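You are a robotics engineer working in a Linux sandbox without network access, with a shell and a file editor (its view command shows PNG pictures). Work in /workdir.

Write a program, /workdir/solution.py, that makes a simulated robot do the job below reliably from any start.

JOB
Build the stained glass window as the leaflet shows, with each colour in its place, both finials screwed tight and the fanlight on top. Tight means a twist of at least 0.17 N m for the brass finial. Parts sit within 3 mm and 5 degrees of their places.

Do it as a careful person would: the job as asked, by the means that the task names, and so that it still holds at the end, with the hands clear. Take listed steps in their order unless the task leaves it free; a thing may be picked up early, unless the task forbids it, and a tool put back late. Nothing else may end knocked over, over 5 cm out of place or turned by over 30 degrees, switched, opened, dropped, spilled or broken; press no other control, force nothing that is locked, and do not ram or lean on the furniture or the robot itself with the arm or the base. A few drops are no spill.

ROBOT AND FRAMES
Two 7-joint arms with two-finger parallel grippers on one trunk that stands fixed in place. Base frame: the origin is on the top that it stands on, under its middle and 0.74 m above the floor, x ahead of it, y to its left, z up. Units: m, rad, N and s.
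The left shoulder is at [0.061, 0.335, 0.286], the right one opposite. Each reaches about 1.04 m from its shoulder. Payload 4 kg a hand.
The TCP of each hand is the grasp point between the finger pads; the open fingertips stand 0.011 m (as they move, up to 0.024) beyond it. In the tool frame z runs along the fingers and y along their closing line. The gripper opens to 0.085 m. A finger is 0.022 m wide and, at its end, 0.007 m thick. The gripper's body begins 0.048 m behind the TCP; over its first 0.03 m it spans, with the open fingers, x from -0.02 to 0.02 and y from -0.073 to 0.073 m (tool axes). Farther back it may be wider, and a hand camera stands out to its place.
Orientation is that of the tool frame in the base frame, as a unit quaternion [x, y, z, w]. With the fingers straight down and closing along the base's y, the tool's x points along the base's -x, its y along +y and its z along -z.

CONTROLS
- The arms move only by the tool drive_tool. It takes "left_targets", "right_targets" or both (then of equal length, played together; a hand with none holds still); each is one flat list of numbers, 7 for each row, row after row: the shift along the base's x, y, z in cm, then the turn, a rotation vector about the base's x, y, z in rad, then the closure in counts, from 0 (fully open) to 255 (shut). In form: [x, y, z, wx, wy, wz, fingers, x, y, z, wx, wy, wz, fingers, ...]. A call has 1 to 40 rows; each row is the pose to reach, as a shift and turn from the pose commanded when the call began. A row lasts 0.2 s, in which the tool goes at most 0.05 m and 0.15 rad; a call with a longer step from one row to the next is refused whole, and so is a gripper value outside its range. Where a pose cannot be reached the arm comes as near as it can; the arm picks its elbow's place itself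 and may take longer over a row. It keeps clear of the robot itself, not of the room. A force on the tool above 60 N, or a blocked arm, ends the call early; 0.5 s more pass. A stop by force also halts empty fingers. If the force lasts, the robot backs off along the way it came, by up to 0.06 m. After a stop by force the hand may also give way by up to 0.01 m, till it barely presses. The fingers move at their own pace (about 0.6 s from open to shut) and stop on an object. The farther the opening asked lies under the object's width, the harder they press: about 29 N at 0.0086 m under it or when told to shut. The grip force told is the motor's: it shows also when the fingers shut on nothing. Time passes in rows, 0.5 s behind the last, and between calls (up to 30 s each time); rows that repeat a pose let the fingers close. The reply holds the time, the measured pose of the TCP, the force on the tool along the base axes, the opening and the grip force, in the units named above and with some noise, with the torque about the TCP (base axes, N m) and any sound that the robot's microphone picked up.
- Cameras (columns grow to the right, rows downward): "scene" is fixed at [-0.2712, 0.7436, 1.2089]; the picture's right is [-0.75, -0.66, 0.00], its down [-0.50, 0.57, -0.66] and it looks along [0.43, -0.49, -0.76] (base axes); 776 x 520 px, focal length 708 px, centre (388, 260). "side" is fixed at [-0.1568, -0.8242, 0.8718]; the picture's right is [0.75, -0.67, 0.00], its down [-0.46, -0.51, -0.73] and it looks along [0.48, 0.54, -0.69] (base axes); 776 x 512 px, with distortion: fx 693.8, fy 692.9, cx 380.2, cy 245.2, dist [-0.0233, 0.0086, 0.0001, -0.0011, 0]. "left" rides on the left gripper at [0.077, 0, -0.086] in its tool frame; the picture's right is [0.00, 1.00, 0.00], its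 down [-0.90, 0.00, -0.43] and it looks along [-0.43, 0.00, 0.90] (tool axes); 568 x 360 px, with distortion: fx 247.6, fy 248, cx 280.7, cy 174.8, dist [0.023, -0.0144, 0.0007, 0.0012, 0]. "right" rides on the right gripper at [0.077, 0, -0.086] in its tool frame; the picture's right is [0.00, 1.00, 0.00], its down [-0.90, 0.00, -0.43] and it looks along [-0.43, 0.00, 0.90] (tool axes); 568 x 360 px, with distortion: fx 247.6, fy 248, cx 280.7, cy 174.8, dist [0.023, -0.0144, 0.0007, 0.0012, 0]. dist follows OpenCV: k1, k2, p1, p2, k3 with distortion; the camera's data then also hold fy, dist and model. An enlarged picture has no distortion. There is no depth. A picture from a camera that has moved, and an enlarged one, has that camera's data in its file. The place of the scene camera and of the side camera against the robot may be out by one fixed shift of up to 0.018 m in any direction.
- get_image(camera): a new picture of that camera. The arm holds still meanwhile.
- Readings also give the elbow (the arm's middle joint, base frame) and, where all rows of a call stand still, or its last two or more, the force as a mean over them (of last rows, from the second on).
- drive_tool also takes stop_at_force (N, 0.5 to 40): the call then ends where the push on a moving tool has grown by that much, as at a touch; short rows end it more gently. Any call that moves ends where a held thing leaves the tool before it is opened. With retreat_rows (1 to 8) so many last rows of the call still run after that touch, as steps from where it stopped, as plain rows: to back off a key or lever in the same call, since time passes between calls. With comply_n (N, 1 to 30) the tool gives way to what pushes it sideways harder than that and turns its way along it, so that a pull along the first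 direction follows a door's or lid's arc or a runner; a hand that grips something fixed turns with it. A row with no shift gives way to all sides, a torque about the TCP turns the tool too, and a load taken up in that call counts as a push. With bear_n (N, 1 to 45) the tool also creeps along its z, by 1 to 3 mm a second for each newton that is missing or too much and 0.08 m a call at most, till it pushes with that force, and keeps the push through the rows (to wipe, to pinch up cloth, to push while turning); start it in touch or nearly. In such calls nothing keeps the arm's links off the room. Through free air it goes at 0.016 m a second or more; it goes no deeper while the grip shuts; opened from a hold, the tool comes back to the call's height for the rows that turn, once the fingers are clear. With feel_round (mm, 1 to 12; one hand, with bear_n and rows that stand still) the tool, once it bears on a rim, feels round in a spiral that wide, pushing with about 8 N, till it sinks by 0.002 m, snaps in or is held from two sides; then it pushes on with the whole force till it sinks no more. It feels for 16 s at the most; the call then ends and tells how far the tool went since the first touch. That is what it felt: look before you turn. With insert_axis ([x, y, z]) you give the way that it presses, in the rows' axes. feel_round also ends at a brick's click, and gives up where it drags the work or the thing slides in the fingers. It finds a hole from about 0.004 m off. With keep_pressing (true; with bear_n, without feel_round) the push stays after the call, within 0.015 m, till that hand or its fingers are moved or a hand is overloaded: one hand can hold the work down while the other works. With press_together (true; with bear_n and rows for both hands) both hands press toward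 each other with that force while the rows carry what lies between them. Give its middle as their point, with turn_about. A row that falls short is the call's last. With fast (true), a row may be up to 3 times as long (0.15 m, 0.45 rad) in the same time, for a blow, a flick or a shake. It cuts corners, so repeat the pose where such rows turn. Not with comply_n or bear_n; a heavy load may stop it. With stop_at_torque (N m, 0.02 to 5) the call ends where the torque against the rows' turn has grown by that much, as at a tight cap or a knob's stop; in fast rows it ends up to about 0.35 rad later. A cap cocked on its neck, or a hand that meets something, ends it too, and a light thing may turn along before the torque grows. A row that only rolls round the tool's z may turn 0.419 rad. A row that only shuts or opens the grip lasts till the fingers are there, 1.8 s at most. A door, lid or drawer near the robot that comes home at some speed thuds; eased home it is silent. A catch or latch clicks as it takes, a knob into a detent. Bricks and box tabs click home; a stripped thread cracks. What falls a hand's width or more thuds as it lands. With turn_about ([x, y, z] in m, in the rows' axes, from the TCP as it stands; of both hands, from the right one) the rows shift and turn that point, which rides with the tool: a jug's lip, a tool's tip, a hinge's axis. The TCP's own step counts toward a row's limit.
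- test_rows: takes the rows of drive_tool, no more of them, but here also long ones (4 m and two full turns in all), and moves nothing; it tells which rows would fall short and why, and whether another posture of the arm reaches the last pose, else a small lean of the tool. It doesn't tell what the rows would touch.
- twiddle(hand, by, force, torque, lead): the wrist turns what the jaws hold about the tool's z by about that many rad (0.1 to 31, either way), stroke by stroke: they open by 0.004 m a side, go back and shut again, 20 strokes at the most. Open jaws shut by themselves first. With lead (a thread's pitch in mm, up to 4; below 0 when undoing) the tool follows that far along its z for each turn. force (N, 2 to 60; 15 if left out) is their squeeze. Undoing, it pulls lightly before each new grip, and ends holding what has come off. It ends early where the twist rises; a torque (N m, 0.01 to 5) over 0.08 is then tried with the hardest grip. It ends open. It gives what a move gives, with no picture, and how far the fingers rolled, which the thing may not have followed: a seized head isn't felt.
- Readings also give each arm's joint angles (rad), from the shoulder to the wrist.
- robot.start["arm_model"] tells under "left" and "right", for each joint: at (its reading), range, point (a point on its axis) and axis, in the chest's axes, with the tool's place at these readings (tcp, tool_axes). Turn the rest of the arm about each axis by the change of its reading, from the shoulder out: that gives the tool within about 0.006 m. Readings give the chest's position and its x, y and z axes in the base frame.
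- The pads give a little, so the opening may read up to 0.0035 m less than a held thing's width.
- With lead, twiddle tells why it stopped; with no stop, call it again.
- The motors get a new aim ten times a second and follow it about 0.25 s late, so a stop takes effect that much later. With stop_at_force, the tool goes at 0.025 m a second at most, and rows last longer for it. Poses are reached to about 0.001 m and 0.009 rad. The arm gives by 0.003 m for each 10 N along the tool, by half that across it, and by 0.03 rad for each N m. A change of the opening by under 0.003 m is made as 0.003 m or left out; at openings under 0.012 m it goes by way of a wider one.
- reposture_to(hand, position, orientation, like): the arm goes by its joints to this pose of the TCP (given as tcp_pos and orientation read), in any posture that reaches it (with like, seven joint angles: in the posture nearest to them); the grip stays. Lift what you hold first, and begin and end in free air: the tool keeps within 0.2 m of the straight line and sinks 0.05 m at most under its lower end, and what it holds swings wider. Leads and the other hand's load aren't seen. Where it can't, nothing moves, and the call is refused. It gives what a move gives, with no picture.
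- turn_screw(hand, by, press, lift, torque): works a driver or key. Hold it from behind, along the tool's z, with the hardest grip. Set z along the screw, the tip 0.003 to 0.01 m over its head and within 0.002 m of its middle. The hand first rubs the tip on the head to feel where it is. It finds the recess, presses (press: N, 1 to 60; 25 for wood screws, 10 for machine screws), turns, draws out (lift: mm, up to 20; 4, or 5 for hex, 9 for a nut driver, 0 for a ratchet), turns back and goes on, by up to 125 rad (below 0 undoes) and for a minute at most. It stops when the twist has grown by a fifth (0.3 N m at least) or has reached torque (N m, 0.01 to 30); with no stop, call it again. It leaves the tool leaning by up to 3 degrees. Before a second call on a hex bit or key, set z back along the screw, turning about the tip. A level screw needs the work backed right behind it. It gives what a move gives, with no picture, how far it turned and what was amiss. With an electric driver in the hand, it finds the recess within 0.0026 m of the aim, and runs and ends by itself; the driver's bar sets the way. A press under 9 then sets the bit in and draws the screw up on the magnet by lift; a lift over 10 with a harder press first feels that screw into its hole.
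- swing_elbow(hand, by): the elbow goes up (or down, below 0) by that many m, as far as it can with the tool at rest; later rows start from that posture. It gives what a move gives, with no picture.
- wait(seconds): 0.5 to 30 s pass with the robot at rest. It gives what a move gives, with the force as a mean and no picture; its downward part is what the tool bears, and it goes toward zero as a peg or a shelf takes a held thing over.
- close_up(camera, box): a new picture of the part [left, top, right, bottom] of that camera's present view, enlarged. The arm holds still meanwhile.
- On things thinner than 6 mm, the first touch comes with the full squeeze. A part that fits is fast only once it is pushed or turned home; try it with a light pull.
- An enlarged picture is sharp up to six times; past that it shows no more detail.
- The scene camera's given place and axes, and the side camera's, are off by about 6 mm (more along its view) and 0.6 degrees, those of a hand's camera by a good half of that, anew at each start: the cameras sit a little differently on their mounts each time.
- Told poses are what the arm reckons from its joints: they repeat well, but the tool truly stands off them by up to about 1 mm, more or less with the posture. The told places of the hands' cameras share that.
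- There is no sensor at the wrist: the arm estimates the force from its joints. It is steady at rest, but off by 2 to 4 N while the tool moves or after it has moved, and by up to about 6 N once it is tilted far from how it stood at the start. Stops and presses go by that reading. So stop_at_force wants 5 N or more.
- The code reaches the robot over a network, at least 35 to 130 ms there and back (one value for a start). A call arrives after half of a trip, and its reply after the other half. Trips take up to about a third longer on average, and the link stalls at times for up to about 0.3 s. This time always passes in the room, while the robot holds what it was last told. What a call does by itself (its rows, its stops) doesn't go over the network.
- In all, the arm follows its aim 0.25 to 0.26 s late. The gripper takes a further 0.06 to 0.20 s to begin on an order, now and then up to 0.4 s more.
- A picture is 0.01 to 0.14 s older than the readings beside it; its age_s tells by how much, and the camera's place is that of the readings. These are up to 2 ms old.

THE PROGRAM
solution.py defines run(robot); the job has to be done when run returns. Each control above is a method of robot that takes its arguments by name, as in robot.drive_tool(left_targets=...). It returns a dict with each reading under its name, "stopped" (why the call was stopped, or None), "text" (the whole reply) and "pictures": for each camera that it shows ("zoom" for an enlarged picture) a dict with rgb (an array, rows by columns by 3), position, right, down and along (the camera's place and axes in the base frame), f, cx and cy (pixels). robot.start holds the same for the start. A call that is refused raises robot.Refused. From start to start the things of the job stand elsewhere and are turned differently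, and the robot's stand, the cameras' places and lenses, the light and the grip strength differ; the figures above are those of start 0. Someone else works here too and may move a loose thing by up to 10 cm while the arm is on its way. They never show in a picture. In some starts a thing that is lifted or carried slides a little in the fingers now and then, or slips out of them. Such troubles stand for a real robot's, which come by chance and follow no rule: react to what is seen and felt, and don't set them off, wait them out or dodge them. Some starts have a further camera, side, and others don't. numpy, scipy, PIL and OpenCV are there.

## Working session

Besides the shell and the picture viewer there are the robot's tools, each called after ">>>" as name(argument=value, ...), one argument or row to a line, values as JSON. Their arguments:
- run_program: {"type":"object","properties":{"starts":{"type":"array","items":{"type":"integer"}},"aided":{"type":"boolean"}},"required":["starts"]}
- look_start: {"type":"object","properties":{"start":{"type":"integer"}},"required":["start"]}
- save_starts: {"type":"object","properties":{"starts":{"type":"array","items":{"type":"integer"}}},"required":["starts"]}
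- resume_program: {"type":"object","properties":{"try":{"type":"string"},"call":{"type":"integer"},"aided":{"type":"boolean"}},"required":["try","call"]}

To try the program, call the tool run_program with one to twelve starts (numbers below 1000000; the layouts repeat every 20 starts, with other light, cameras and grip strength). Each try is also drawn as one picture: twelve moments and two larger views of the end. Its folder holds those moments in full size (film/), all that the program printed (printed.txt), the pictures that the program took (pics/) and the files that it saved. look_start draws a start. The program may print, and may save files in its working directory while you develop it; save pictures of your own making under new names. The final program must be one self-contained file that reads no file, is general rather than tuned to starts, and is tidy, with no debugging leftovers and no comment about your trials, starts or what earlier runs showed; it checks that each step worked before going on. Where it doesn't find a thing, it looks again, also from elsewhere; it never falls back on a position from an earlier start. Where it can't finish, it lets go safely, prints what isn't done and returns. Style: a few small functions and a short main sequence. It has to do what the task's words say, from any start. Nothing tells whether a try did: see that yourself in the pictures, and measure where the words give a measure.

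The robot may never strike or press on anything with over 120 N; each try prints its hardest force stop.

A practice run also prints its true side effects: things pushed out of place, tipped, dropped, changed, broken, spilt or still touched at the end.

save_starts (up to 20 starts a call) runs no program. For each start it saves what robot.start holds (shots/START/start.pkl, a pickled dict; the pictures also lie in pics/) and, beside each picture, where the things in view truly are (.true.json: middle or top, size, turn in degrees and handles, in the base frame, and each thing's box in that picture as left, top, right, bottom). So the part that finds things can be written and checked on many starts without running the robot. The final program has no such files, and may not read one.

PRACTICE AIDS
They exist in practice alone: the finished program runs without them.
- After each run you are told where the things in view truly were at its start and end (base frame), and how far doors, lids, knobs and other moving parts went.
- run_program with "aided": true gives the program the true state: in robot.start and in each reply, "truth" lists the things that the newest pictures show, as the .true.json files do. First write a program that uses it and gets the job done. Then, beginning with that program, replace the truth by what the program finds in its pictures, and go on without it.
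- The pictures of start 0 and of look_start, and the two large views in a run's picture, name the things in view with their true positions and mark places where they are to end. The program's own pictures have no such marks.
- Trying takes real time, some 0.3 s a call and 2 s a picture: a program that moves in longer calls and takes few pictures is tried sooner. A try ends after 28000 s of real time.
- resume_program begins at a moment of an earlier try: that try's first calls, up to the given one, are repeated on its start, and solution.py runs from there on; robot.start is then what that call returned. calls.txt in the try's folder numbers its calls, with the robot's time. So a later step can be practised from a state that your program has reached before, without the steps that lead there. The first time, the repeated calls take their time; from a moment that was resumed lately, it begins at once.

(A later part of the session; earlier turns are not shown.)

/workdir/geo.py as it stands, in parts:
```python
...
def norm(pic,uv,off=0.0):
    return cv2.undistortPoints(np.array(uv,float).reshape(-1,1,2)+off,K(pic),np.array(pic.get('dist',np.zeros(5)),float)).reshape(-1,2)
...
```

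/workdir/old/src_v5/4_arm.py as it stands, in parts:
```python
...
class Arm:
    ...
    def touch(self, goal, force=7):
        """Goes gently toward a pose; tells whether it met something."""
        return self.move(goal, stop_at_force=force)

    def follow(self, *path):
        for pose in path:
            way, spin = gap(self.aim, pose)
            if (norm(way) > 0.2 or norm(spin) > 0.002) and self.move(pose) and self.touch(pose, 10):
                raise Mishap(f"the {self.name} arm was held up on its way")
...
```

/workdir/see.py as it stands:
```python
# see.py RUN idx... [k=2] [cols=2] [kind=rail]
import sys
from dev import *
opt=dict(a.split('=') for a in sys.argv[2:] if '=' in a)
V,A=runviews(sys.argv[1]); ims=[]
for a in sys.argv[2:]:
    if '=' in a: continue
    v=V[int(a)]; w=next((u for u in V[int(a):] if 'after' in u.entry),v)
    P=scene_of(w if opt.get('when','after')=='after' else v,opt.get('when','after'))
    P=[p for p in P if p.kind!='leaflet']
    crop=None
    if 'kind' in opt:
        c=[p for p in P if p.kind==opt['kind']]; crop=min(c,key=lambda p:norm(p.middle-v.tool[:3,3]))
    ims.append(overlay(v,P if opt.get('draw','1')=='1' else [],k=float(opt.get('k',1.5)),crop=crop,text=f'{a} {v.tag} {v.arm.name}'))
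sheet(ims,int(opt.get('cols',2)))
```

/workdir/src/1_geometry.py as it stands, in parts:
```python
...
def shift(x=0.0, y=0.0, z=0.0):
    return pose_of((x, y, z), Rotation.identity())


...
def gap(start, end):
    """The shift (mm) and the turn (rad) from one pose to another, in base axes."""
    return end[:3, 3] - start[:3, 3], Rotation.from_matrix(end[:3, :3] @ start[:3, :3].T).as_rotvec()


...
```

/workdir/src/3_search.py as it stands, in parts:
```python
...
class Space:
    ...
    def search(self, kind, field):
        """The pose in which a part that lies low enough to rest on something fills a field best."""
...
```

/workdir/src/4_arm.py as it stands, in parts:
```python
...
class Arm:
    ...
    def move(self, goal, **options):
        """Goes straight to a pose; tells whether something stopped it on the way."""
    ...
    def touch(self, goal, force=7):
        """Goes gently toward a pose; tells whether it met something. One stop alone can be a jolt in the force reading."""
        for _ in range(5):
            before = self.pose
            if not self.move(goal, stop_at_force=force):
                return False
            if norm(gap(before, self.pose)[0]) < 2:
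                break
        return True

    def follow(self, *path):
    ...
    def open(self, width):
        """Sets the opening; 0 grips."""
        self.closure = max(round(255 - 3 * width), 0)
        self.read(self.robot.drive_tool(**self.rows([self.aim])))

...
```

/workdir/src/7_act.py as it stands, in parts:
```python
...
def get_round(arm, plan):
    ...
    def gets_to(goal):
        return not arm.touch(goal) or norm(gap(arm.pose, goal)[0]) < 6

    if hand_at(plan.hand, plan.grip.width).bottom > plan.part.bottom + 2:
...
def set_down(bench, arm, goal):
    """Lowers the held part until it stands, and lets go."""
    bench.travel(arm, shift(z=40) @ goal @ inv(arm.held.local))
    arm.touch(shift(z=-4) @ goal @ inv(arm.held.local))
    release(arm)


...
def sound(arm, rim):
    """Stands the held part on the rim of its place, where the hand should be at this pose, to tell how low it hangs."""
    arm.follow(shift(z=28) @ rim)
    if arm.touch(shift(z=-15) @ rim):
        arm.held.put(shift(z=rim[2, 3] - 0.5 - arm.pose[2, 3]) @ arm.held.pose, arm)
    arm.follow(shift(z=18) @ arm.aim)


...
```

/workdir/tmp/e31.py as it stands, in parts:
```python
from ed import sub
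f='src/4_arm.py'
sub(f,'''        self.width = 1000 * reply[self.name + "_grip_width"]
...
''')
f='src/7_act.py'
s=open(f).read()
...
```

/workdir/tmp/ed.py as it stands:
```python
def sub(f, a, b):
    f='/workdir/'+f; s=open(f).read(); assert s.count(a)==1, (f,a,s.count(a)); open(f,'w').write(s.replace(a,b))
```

```bash
cd /workdir && ./sm 028 3
```

```text
028_start41 t=1954 snd-0.35 ba s10 snd-2.29 ba snd-0.03 ba pa pa pa pa pa pa pa pa pa pa pa pa ra:hand over snd1.91 ra fi:set down snd-0.52 fi3 fi:set down fi:set down ! fi:set down fi:set down snd-4.09 fi snd-1.59 fa BUILT real 2605 MB 265 cpu 217
      #1105 t=1433 pick right finial [260. -88. 20.] build approach [-0. 0. -1.] cam [ 0. -1. -0.] goal [380. 95. 194.]
      #1111 t=1443 picked w=23.9 off plan [ 0. 0.57 -0.69]
      #1113 t=1444 drive_tool stopped in row 4 (right hand): the held thing left the tool; the comma []
   !! the finial slipped out of the fingers
028_start42 t=1637 snd0.75 ba2 snd0.95 ba snd0.22 ba pa pa pa pa pa pa pa s4 pa pa pa pa pa snd1.29 ra10 fi:set down fi:set down snd0.68 fi fi:set down fi:set down snd-0.74 fi snd-0.64 fa BUILT real 2362 MB 252 cpu 318
028_start44 t=1664 snd0.1 ba snd0.52 ba s10 snd9.13 ba pa pa pa pa pa pa pa s7 pa pa pa pa pa snd0.79 ra2 fi:set down snd0.79 fi2 fi:set down ! fi:set down fi:set down snd0.32 fi1 snd-1.09 fa BUILT real 2301 MB 259 cpu 215
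      #828 t=1185 picked w=24.8 off plan [-0. 1.08 -0.38]
      #828 t=1185 set down finial [519.75 87.26 11.91 -90. 0. 0. ]
      #830 t=1186 drive_tool stopped in row 1 (left hand): the held thing left the tool; the comman []
   !! the finial slipped out of the fingers
028_start47 t=1570 s7 snd6.62 ba s7 snd5.69 ba s7 snd5.34 ba pa pa pa pa pa pa pa pa pa pa pa:hand over pa pa snd3.69 ra fi:set down snd-1.39 fi fi:set down fi:set down snd-0.09 fi snd-1.21 fa BUILT real 2318 MB 257 cpu 319
028_start53 t=1536 snd0.79 ba s10 snd8.02 ba s5 snd8.79 ba pa pa pa pa pa pa pa pa pa pa pa pa snd0.03 ra6 fi:set down snd0.39 fi fi:set down snd0.13 fi snd-1.15 fa BUILT real 2041 MB 351 cpu 144
028_start56 t=2004 snd0.29 baX s8 ! snd0.47 baX s9 ! ba:hand over snd-0.52 ba s10 snd8.25 ba ba:hand over snd-1.67 ba pa pa pa pa pa pa pa pa pa pa s5 pa pa snd-5.43 raX snd0.41 raX snd-1.42 ra1 snd0.31 fi fi:set down fi:set down snd0.36 fi snd-1.47 fa BUILT real 2741 MB 263 cpu 258
      #122 t=193 sounded [ 0. -0. 0.29]
      #167 t=239 NOT IN [-0.01 0.97 54.7 ]
      #170 t=240 held q 0.1 moved [-0.23 -0.04 -7.63 0. -0.03 0. ]
   !! the bar sits askew in the fingers
      #273 t=379 sounded [-0. 0. 0.47]
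      #318 t=425 NOT IN [-0.08 0.58 54.6 ]
      #321 t=427 held q 0.1 moved [-0.13 0.06 -8.92 -0. -0.02 0. ]
   !! the bar sits askew in the fingers
```

```bash
cd /workdir && grep -v "posture\|swing_elbow" runs/028_start56/printed.txt | grep -v '^$' | grep -v "fanlight \[\|finial \[\|rail \[\|changed by\|unreach" | cut -c1-170 | head -62;  ./py see.py 028_start56 31 32 54 55 cols=2 k=1.5 >/dev/null
```

```text
#79 t=103 calibrated left 0.86 [-1.56  3.19  2.16 -0.01  0.1  -0.47] [379.9   20.61   0.01   0.03  -0.04   0.06]
#92 t=132 calibrated right 0.77 [ 0.85 -1.18 -6.04 -0.1   0.39  0.52] [378.44  18.99   0.08  -0.     0.    -0.11]
#92 t=132 survey: frame [378.44  18.99  -0.11] leaflet [ 519.63 -407.64    1.82] 19 loose of 19 pic 27
#92 t=132      yellow pane [ 476. -415.   34.] up [0.09 0.01 1.  ] 0.59 
#92 t=132 ==== place bar [-60.5   6. ]
#105 t=173 inspected bar q 0.92 moved [ 0.1 -0.2  0.6] turned 0 1 up [ 0. -0.  1.]  pics 28 30
#106 t=173 pick left bar [390. 251. 102.] build approach [-0.  0. -1.] cam [ 0.02 -1.   -0.  ] goal [378. -42.   6.]
#112 t=181 picked w=18.0 off plan [ 0.    0.31 -0.19]
#118 t=187    frame q 0.65 moved [1.85 1.29 0.07 0.09] pic 31
#118 t=187    held q 0.87 moved [-0.3  -0.13 -1.43 -0.05  0.1   0.  ] 
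#122 t=193    sounded [ 0.   -0.    0.29]
#167 t=239    NOT IN [-0.01  0.97 54.7 ]
#170 t=240    frame q 0.71 moved [-0.84  0.37  0.    0.08] pic 32
#170 t=240    held q 0.1 moved [-0.23 -0.04 -7.63  0.   -0.03  0.  ] 
the bar sits askew in the fingers
#172 t=242 set down bar [390.13 250.39   8.89  -0.08  -0.08   0.81]
#243 t=319 sits in survey bar False 0.07
#243 t=319 survey: frame [379.37  20.25  -0.06] leaflet [ 519.63 -407.64    1.82] 19 loose of 19 pic 50
#243 t=319      bar [393. 226.  69.] up [ 0.02 -0.78  0.62] 0.69 
#243 t=319 ==== place bar [-60.5   6. ]
#255 t=357 inspected bar q 0.95 moved [ 0.6 -0.2 -0.5] turned 0 2 up [ 0. -0.  1.]  pics 51 53
#256 t=357 pick left bar [390. 371. 103.] build approach [-0.  0. -1.] cam [ 0.02 -1.   -0.  ] goal [379. -40.   6.]
#262 t=365 picked w=18.0 off plan [ 0.    0.16 -0.6 ]
#269 t=374    frame q 0.7 moved [0.98 0.35 0.03 0.08] pic 54
#269 t=374    held q 0.87 moved [ 0.33 -0.16 -3.84 -0.07 -0.03 -0.01] 
#273 t=379    sounded [-0.    0.    0.47]
#318 t=425    NOT IN [-0.08  0.58 54.6 ]
#321 t=427    frame q 0.72 moved [-0.28  0.17 -0.01  0.03] pic 55
#321 t=427    held q 0.1 moved [-0.13  0.06 -8.92 -0.   -0.02  0.  ] 
the bar sits askew in the fingers
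#323 t=428 set down bar [389.26 370.79   9.38   0.08   0.08   0.81]
#395 t=508 sits in survey bar False 0.03
#395 t=508 survey: frame [379.4   19.81  -0.04] leaflet [ 519.63 -407.64    1.82] 19 loose of 19 pic 73
#395 t=508      bar [393. 225.  68.] up [ 0.02 -0.78  0.62] 0.7 
#395 t=508      bar [392. 388.  58.] up [-0.01 -0.83  0.55] 0.72 
#395 t=508 ==== place bar [-60.5   6. ]
#407 t=545 inspected bar q 0.97 moved [-0.7 -0.6 -0.5] turned 0 1 up [-0.01 -0.84  0.55]  pics 74 76
#408 t=545 pick left bar [391. 388.  58.] hand over approach [-0.   -0.55 -0.84] cam [ 0.    0.84 -0.55] goal [529. 127.  93.]
#414 t=554 picked w=18.0 off plan [-0.   -0.1  -0.07]
#418 t=559 ==== place bar [-60.5   6. ]
#432 t=572 inspected bar q 0.85 moved [-0.7  2.1  1.2] turned 3 179 up [ 0.   -0.67  0.74]  pics 77 79
#446 t=586 inspected bar q 0.85 moved [-0.9  0.5 -0.6] turned 1 1 up [ 0.01 -0.67  0.74]  pics 77 82
#447 t=586 pick right bar [528.  64. 159.] build approach [-0.01  0.67 -0.74] cam [ 0.03 -0.74 -0.67] goal [379. -41.   6.]
#457 t=606 picked w=18.4 off plan [-0.   -0.03  0.41]
#461 t=609    frame q 0.75 moved [-0.45 -0.47 -0.03  0.11] pic 83
#461 t=609    held q 0.9 moved [ 0.45 -0.01 -0.61 -0.04 -0.1   0.03] 
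#465 t=615    sounded [-0.    0.   -0.52]
#468 t=620    in [-0.41 -0.22 -0.9 ]
#474 t=624    frame q 0.82 moved [-0.26 -0.18 -0.01  0.09] pic 84
#474 t=624    filled q 0.9 
#474 t=624 ==== place bar [0. 6.]
#488 t=646 inspected bar q 0.94 moved [0.6 5.2 1.3] turned 3 0 up [-0. -0.  1.]  pics 85 87
#489 t=646 pick left bar [390. 311. 103.] build approach [ 0.  0. -1.] cam [-0.01 -1.   -0.  ] goal [379.  19.   6.]
#495 t=656 picked w=18.0 off plan [-0.   -0.17 -0.27]
#501 t=661    frame q 0.78 moved [ 1.93  0.04  0.01 -0.09] pic 88
#501 t=661    held q 0.83 moved [ -0.11   0.02 -10.02   0.02   0.07   0.01] 
#505 t=668    sounded [0.   0.02 8.25]
#509 t=673    in [ 0.31  0.19 -0.7 ]
#515 t=677    frame q 0.85 moved [-0.18 -0.03  0.   -0.03] pic 89
#515 t=677    filled q 0.89 
#515 t=677 ==== place bar [60.5  6. ]
#529 t=685 inspected bar q 0.85 moved [-0.9 -0.6  1. ] turned 0 0 up [ 0.01 -0.78  0.62]  pics 90 92
```

View /workdir/tmp/a.png

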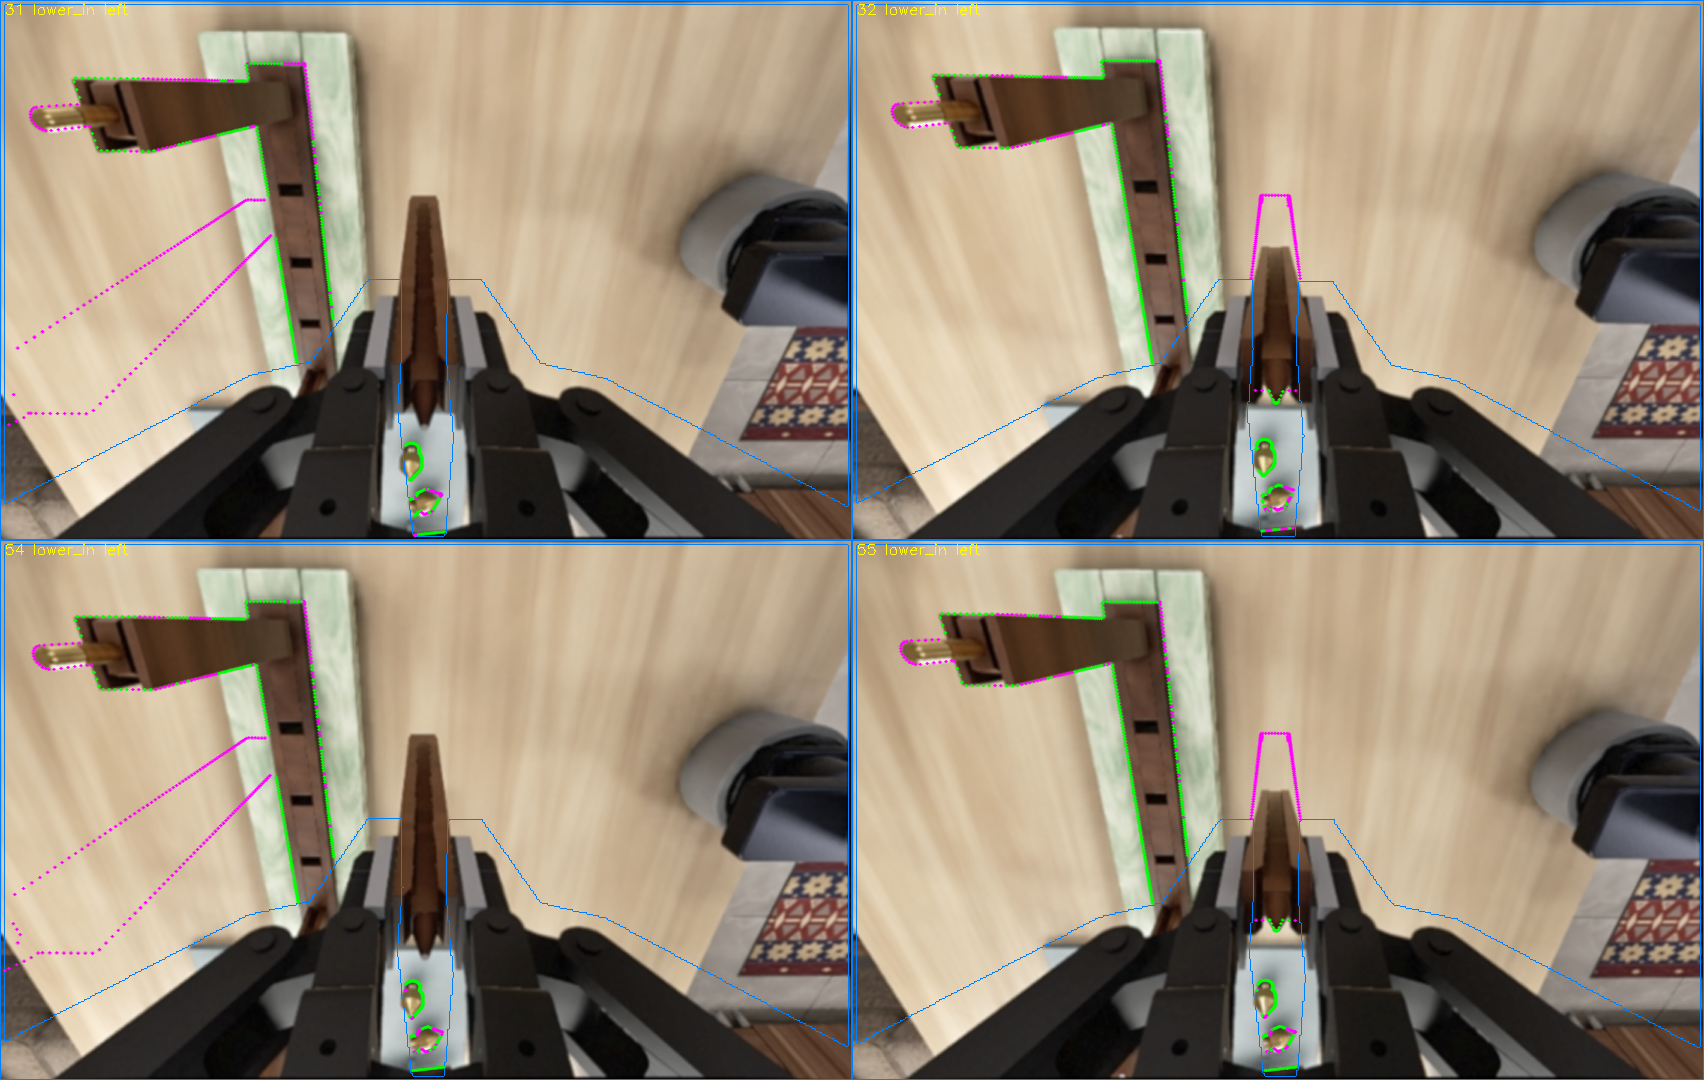

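```bash
cd /workdir && PYTHONPATH=tmp python3 - <<'E'
from ed import sub
sub('src/4_arm.py','''        """Goes gently toward a pose; tells whether it met something. One stop alone can be a jolt in the force reading."""
        for _ in range(5):
            before = self.pose
            if not self.move(goal, stop_at_force=force):
                return False
            if norm(gap(before, self.pose)[0]) < 2:
                break
        return True
''','''        """Goes gently toward a pose; tells whether it met something."""
        return self.move(goal, stop_at_force=force)

    def feel(self, goal, within):
        """Like touch, but tries on where it stops early, as one stop alone can be a jolt in the force reading."""
        return self.touch(goal) and (norm(gap(self.pose, goal)[0]) < within or self.touch(goal))
''')
sub('src/7_act.py','''        return not arm.touch(goal) or norm(gap(arm.pose, goal)[0]) < 6
''','''        return not arm.feel(goal, 6) or norm(gap(arm.pose, goal)[0]) < 6
''')
sub('src/7_act.py','''    arm.touch(shift(z=-4) @ goal @ inv(arm.held.local))''','''    arm.feel(shift(z=-4) @ goal @ inv(arm.held.local), 8)''')
sub('src/7_act.py','''    if arm.touch(shift(z=-15) @ rim):''','''    if arm.feel(shift(z=-15) @ rim, 19):''')
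E
sed -i 's/k=(c-last-2)\/\/4/k=(c-last-2)\/\/3/' sm
python3 - <<'E'
import glob,re
for d in sorted(glob.glob('/workdir/runs/02[3-8]_*')):
    L=[l.strip() for l in open(d+'/printed.txt') if l.strip()]; on=False
    for l in L:
        if ' pick ' in l:
            on='rail' in l and 'build' in l
            if on: head=d[-11:]+' '+l.split()[3]+' cam'+re.search(r'cam (\[.*?\])',l)[1]; 
        if not on: continue
        c=int(re.match(r'#(\d+)',l)[1]) if l[0]=='#' else 0
        if 'picked' in l: head+=' '+l.split('off plan')[1]
        if 'held q' in l: h=' '.join(l.split()[3:9]); c0=c
        if 'sounded' in l: h+=' snd'+l.split()[-1]; c0=c
        if re.search(r' in \[|NOT IN',l): print(re.sub(' +',' ',f'{head} | {h} | calls {c-c0} '+' '.join(l.split()[2:])))
E
```

```text
/023_start2 left cam[-0.24 -0.97 -0.01] [ 0. 0.04 -0.3 ] | q 0.82 moved [ 0.04 0.18 | calls 3 in [ 0.63 -0.71 -0.36]
/023_start5 left cam[ 1. -0. -0.] [-0. -0.7 0.24] | q 0.85 moved [ 0.22 0.38 | calls 6 in [ 0.68 0.5 -0.88]
/023_start7 left cam[-0.05 -1. 0.01] [ 0. 0.45 -3.15] | q 0.36 moved [-2.22 0.31 -5.63 | calls 6 in [-0.44 1.2 -1.74]
024_start29 left cam[-0. -1. -0.04] [0. 0.57 0.95] | q 0.49 moved [-0.77 0.03 1.27 | calls 6 in [-0.13 1.45 4.67]
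024_start31 right cam[ 0.95 -0.23 -0.24] [ 0. 0.18 -1.07] | q 0.54 moved [-0.28 0.13 -4.9 | calls 3 in [ 0.28 -0.52 3.11]
/024_start4 left cam[-0.21 -0.98 0.01] [ 0. 0.07 -0.1 ] | q 0.92 moved [ 1.59 0.53 | calls 23 NOT IN [-0.47 0.05 56.27]
/024_start4 left cam[-0.21 -0.98 0.01] [ 0. 0.07 -0.1 ] | q 0.91 moved [ 0.3 0.08 | calls 12 in [ 1.75 -0.18 1.88]
/024_start6 left cam[-0.01 -1. -0. ] [-0. -0.41 0.04] | q 0.84 moved [ 0.03 -0.01 | calls 23 NOT IN [ 0.23 -0.24 56.15]
/024_start6 left cam[-0.01 -1. -0. ] [-0. -0.41 0.04] | q 0.83 moved [-0.08 0.04 0.92 | calls 23 NOT IN [-0.15 0.85 56.36]
/024_start6 left cam[-0.01 -1. -0. ] [-0. -0.41 0.04] | q 0.73 moved [-0.02 0. -1.47 | calls 23 NOT IN [ 0.25 -0.37 56.27]
/024_start6 left cam[-0.01 -1. 0. ] [-0. -0.1 -0. ] | q 0.82 moved [-0. 0. -0.08 | calls 23 NOT IN [ 0.52 0.71 55.66]
/024_start6 left cam[-0.01 -1. 0. ] [-0. -0.1 -0. ] | q 0.87 moved [ 0.01 0. | calls 23 NOT IN [ 0.74 0.75 56.59]
/024_start6 left cam[-0.01 -1. 0. ] [-0. -0.1 -0. ] | q 0.73 moved [-0.03 -0.01 -1.03 | calls 23 NOT IN [ 0.13 -0.82 56.24]
/024_start6 left cam[-0.01 -1. 0.01] [ 0. 0.57 -0.26] | q 0.92 moved [-0.05 0.08 -1.6 | calls 23 NOT IN [ 0.53 0.27 55.75]
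/024_start6 left cam[-0.01 -1. 0.01] [ 0. 0.57 -0.26] | q 0.88 moved [-0.03 -0.04 1.61 | calls 23 NOT IN [ 0.41 -0.24 56.28]
/024_start6 left cam[-0.01 -1. 0.01] [ 0. 0.57 -0.26] | q 0.92 moved [-0.03 0.01 0.79 | calls 23 NOT IN [ 0.49 -0.37 55.54]
/024_start6 left cam[-0.01 -1. 0. ] [0. 0.5 0.2] | q 0.91 moved [-0.01 0. -1.05 | calls 23 NOT IN [-0.49 0.82 56.09]
/024_start6 left cam[-0.01 -1. 0. ] [0. 0.5 0.2] | q 0.87 moved [ 0.01 0. | calls 23 NOT IN [-0.25 0.68 56.18]
/024_start6 left cam[-0.01 -1. 0. ] [0. 0.5 0.2] | q 0.92 moved [ 0. 0. | calls 23 NOT IN [-0.82 0.87 56.04]
/024_start6 left cam[0.02 1. 0. ] [ 0. 0.25 -0.11] | q 0.9 moved [-0.01 -0.03 -0.57 | calls 23 NOT IN [ 0.22 0.33 56.53]
/024_start6 left cam[0.02 1. 0. ] [ 0. 0.25 -0.11] | q 0.92 moved [-0.03 -0.02 -0.11 | calls 23 NOT IN [-0.19 0.12 56.38]
/024_start6 left cam[0.02 1. 0. ] [ 0. 0.25 -0.11] | q 0.91 moved [-0.01 0. 0.57 | calls 23 NOT IN [ 0.08 0.43 56.18]
/024_start6 left cam[0.02 1. 0. ] [-0. -0.04 0.17] | q 0.91 moved [ 0.02 -0. | calls 23 NOT IN [-0.15 0.47 56.5 ]
/024_start6 left cam[0.02 1. 0. ] [-0. -0.04 0.17] | q 0.91 moved [ 0.01 0. | calls 23 NOT IN [-0.11 0.2 56.44]
/024_start6 left cam[0.02 1. 0. ] [-0. -0.04 0.17] | q 0.92 moved [-0.04 -0. 0.63 | calls 23 NOT IN [-0.52 -0.19 56.74]
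/024_start6 left cam[-0.02 -1. 0.01] [0. 0.43 0.18] | q 0.8 moved [-0.01 0.02 -0.43 | calls 23 NOT IN [ 0.72 0.25 56.23]
/024_start6 left cam[-0.02 -1. 0.01] [0. 0.43 0.18] | q 0.79 moved [ 0.02 0. | calls 23 NOT IN [-0.57 -0.31 56.6 ]
/024_start6 left cam[-0.02 -1. 0.01] [0. 0.43 0.18] | q 0.81 moved [-0.02 -0.04 0.7 | calls 23 NOT IN [-0.41 1.16 55.77]
/024_start6 left cam[-0.02 -1. 0.01] [0. 0.74 0.36] | q 0.79 moved [-0.02 -0. -0.77 | calls 23 NOT IN [-0.23 0.14 55.69]
/024_start6 left cam[-0.02 -1. 0.01] [0. 0.74 0.36] | q 0.76 moved [-0.03 -0.01 1.06 | calls 23 NOT IN [ 0.09 0.89 56.64]
/024_start6 left cam[-0.02 -1. 0.01] [0. 0.74 0.36] | q 0.72 moved [-0.01 -0. 0.85 | calls 23 NOT IN [-0.54 0.15 56.89]
/024_start6 left cam[0.01 1. 0. ] [-0. -0.29 -0.03] | q 0.61 moved [ 0.01 0. | calls 23 NOT IN [-0.12 -0.33 55.41]
/024_start6 left cam[0.01 1. 0. ] [-0. -0.29 -0.03] | q 0.78 moved [-0.03 -0.04 0.46 | calls 23 NOT IN [-0.54 0.78 55.87]
/024_start6 left cam[0.01 1. 0. ] [-0. -0.29 -0.03] | q 0.79 moved [-0.04 -0.04 1.34 | calls 23 NOT IN [ 0.34 0.03 55.59]
025_start30 left cam[ 1. -0. -0.] [ 0. 0.22 -0.3 ] | q 0.64 moved [ 1.62 0.45 | calls 3 in [ 0.72 -0.24 -2.04]
025_start32 left cam[ 0.99 -0.14 -0. ] [ 0. 0.95 -0.17] | q 0.83 moved [ 1.21 -0. | calls 9 in [-0.15 -1.61 0.88]
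025_start34 left cam[ 1. 0. -0.] [-0. -0.34 -0.06] | q 0.92 moved [ 0.13 -1.01 | calls 9 in [-0.18 -1.31 -0.62]
025_start35 left cam[ 0.99 -0.13 -0.05] [-0. -0.28 -0.12] | q 0.92 moved [-0.26 1.5 -0.93 | calls 23 NOT IN [-0.62 -0.8 56.01]
025_start35 left cam[ 0.99 -0.13 -0.05] [-0. -0.28 -0.12] | q 0.89 moved [-0.13 -0.75 0.35 | calls 6 in [-0.3 1.55 -0.44]
025_start37 left cam[-0.04 -1. -0. ] [-0. -0.11 -0.44] | q 0.94 moved [ 0.13 0.28 | calls 3 in [0.37 0.08 0.06]
025_start38 left cam[ 1. -0. 0.01] [-0. -0.37 -0.48] | q 0.93 moved [-1.28 0.26 -0.96 | calls 23 NOT IN [ 0.99 -0.1 55.92]
025_start38 left cam[ 1. -0. 0.01] [-0. -0.37 -0.48] | q 0.92 moved [ 0.72 -0.85 | calls 23 NOT IN [-0.45 -0.57 55.48]
025_start38 left cam[ 1. -0. 0.01] [-0. -0.37 -0.48] | q 0.91 moved [ 0.16 1.19 | calls 15 in [-0.9 -0.05 -0.13]
/026_start0 left cam[ 0.94 -0.33 0.06] [0. 0.99 0.61] | q 0.92 moved [ 0.81 0.29 | calls 13 in [1.88 0.13 0.91]
026_start38 left cam[ 1. -0. 0.] [0. 0.16 0.42] | q 0.92 moved [-0.58 0.48 -1.76 | calls 13 in [-0.32 0.1 -0.99]
027_start41 right cam[ 1. -0.03 0.04] [-0. -0.4 0.46] | q 0.45 moved [-0.62 -0.66 -6.13 | calls 9 in [-0.21 -1.29 1.29]
027_start47 left cam[-0.05 -1. 0.01] [-0. -0.22 -3.12] | q 0.38 moved [-0.73 0.61 -5.9 | calls 3 in [0.94 0.09 1.37]
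027_start51 left cam[1. 0.03 0. ] [-0. -0.2 0.23] | q 0.84 moved [ 0.05 0.09 | calls 12 in [-0.91 -0.67 0.79]
027_start53 left cam[1. 0.05 0. ] [-0. -0.16 0.16] | q 0.9 moved [ 0.58 -0.21 | calls 3 in [-0.42 -0.68 1.21]
027_start59 left cam[1. 0. 0.] [ 0. 0.45 -0.09] | q 0.88 moved [ 0.6 0.73 | calls 3 in [ 0.2 -0.03 -0.3 ]
028_start41 right cam[ 0.94 -0.24 -0.24] [-0. -0.14 0.03] | q 0.9 moved [-0.51 0.19 -1.75 snd1.91] | calls 4 in [0.22 0.44 0.7 ]
028_start42 left cam[-0.06 -1. 0. ] [ 0. 0.14 -1.01] | q 0.87 moved [ 0.74 0.18 snd1.29] | calls 43 in [ 0.53 -1.25 -0.69]
028_start44 left cam[ 1. -0. -0.] [0. 0.3 0.49] | q 0.85 moved [ 0.09 -0.57 snd0.79] | calls 11 in [-0.33 -1.71 0.5 ]
028_start47 left cam[-0.05 -1. 0.01] [-0. -0.71 -3.34] | q 0.68 moved [-0.61 2.06 -2.4 snd3.69] | calls 4 in [0.53 0.61 0.17]
028_start53 left cam[-1. -0.05 -0. ] [ 0. 0.45 -0.35] | q 0.92 moved [-0.65 -0.43 0.67 snd0.03] | calls 27 in [-1.6 -2.03 0.02]
028_start56 left cam[ 0.94 0.33 -0.07] [0. 0.67 0.54] | q 0.76 moved [-0.57 0.1 2.46 snd-5.43] | calls 45 NOT IN [-0.42 0.41 54.4 ]
028_start56 left cam[ 0.94 0.33 -0.07] [0. 0.67 0.54] | q 0.57 moved [ 0.06 0.81 snd0.41] | calls 46 NOT IN [-0.21 0.93 55.6 ]
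028_start56 left cam[ 0.94 0.33 -0.07] [0. 0.67 0.54] | q 0.58 moved [-0.45 0.2 2.72 snd-1.42] | calls 8 in [-0.12 0.85 -0.01]
```

```bash
cd /workdir && ls && wc -l src/*.py && cat mk
```

```text
__pycache__
ba.py
dev.py
exp
geo.py
m1.py
m2.py
mk
mont.py
old
pics
pr
py
runs
see.py
shots
sm
solution.py
src
start0
tmp
vlog.py
  120 src/1_geometry.py
  183 src/2_vision.py
  229 src/3_search.py
  158 src/4_arm.py
  161 src/5_bench.py
  156 src/6_plan.py
  265 src/7_act.py
 1272 total
#!/bin/bash
# mk 'MODES dict'
cd /workdir; (cat src/*.py exp/hooks.py exp/mix.py; echo "MODES = ${1:-dict()}") > solution.py; python3 -m py_compile solution.py
```

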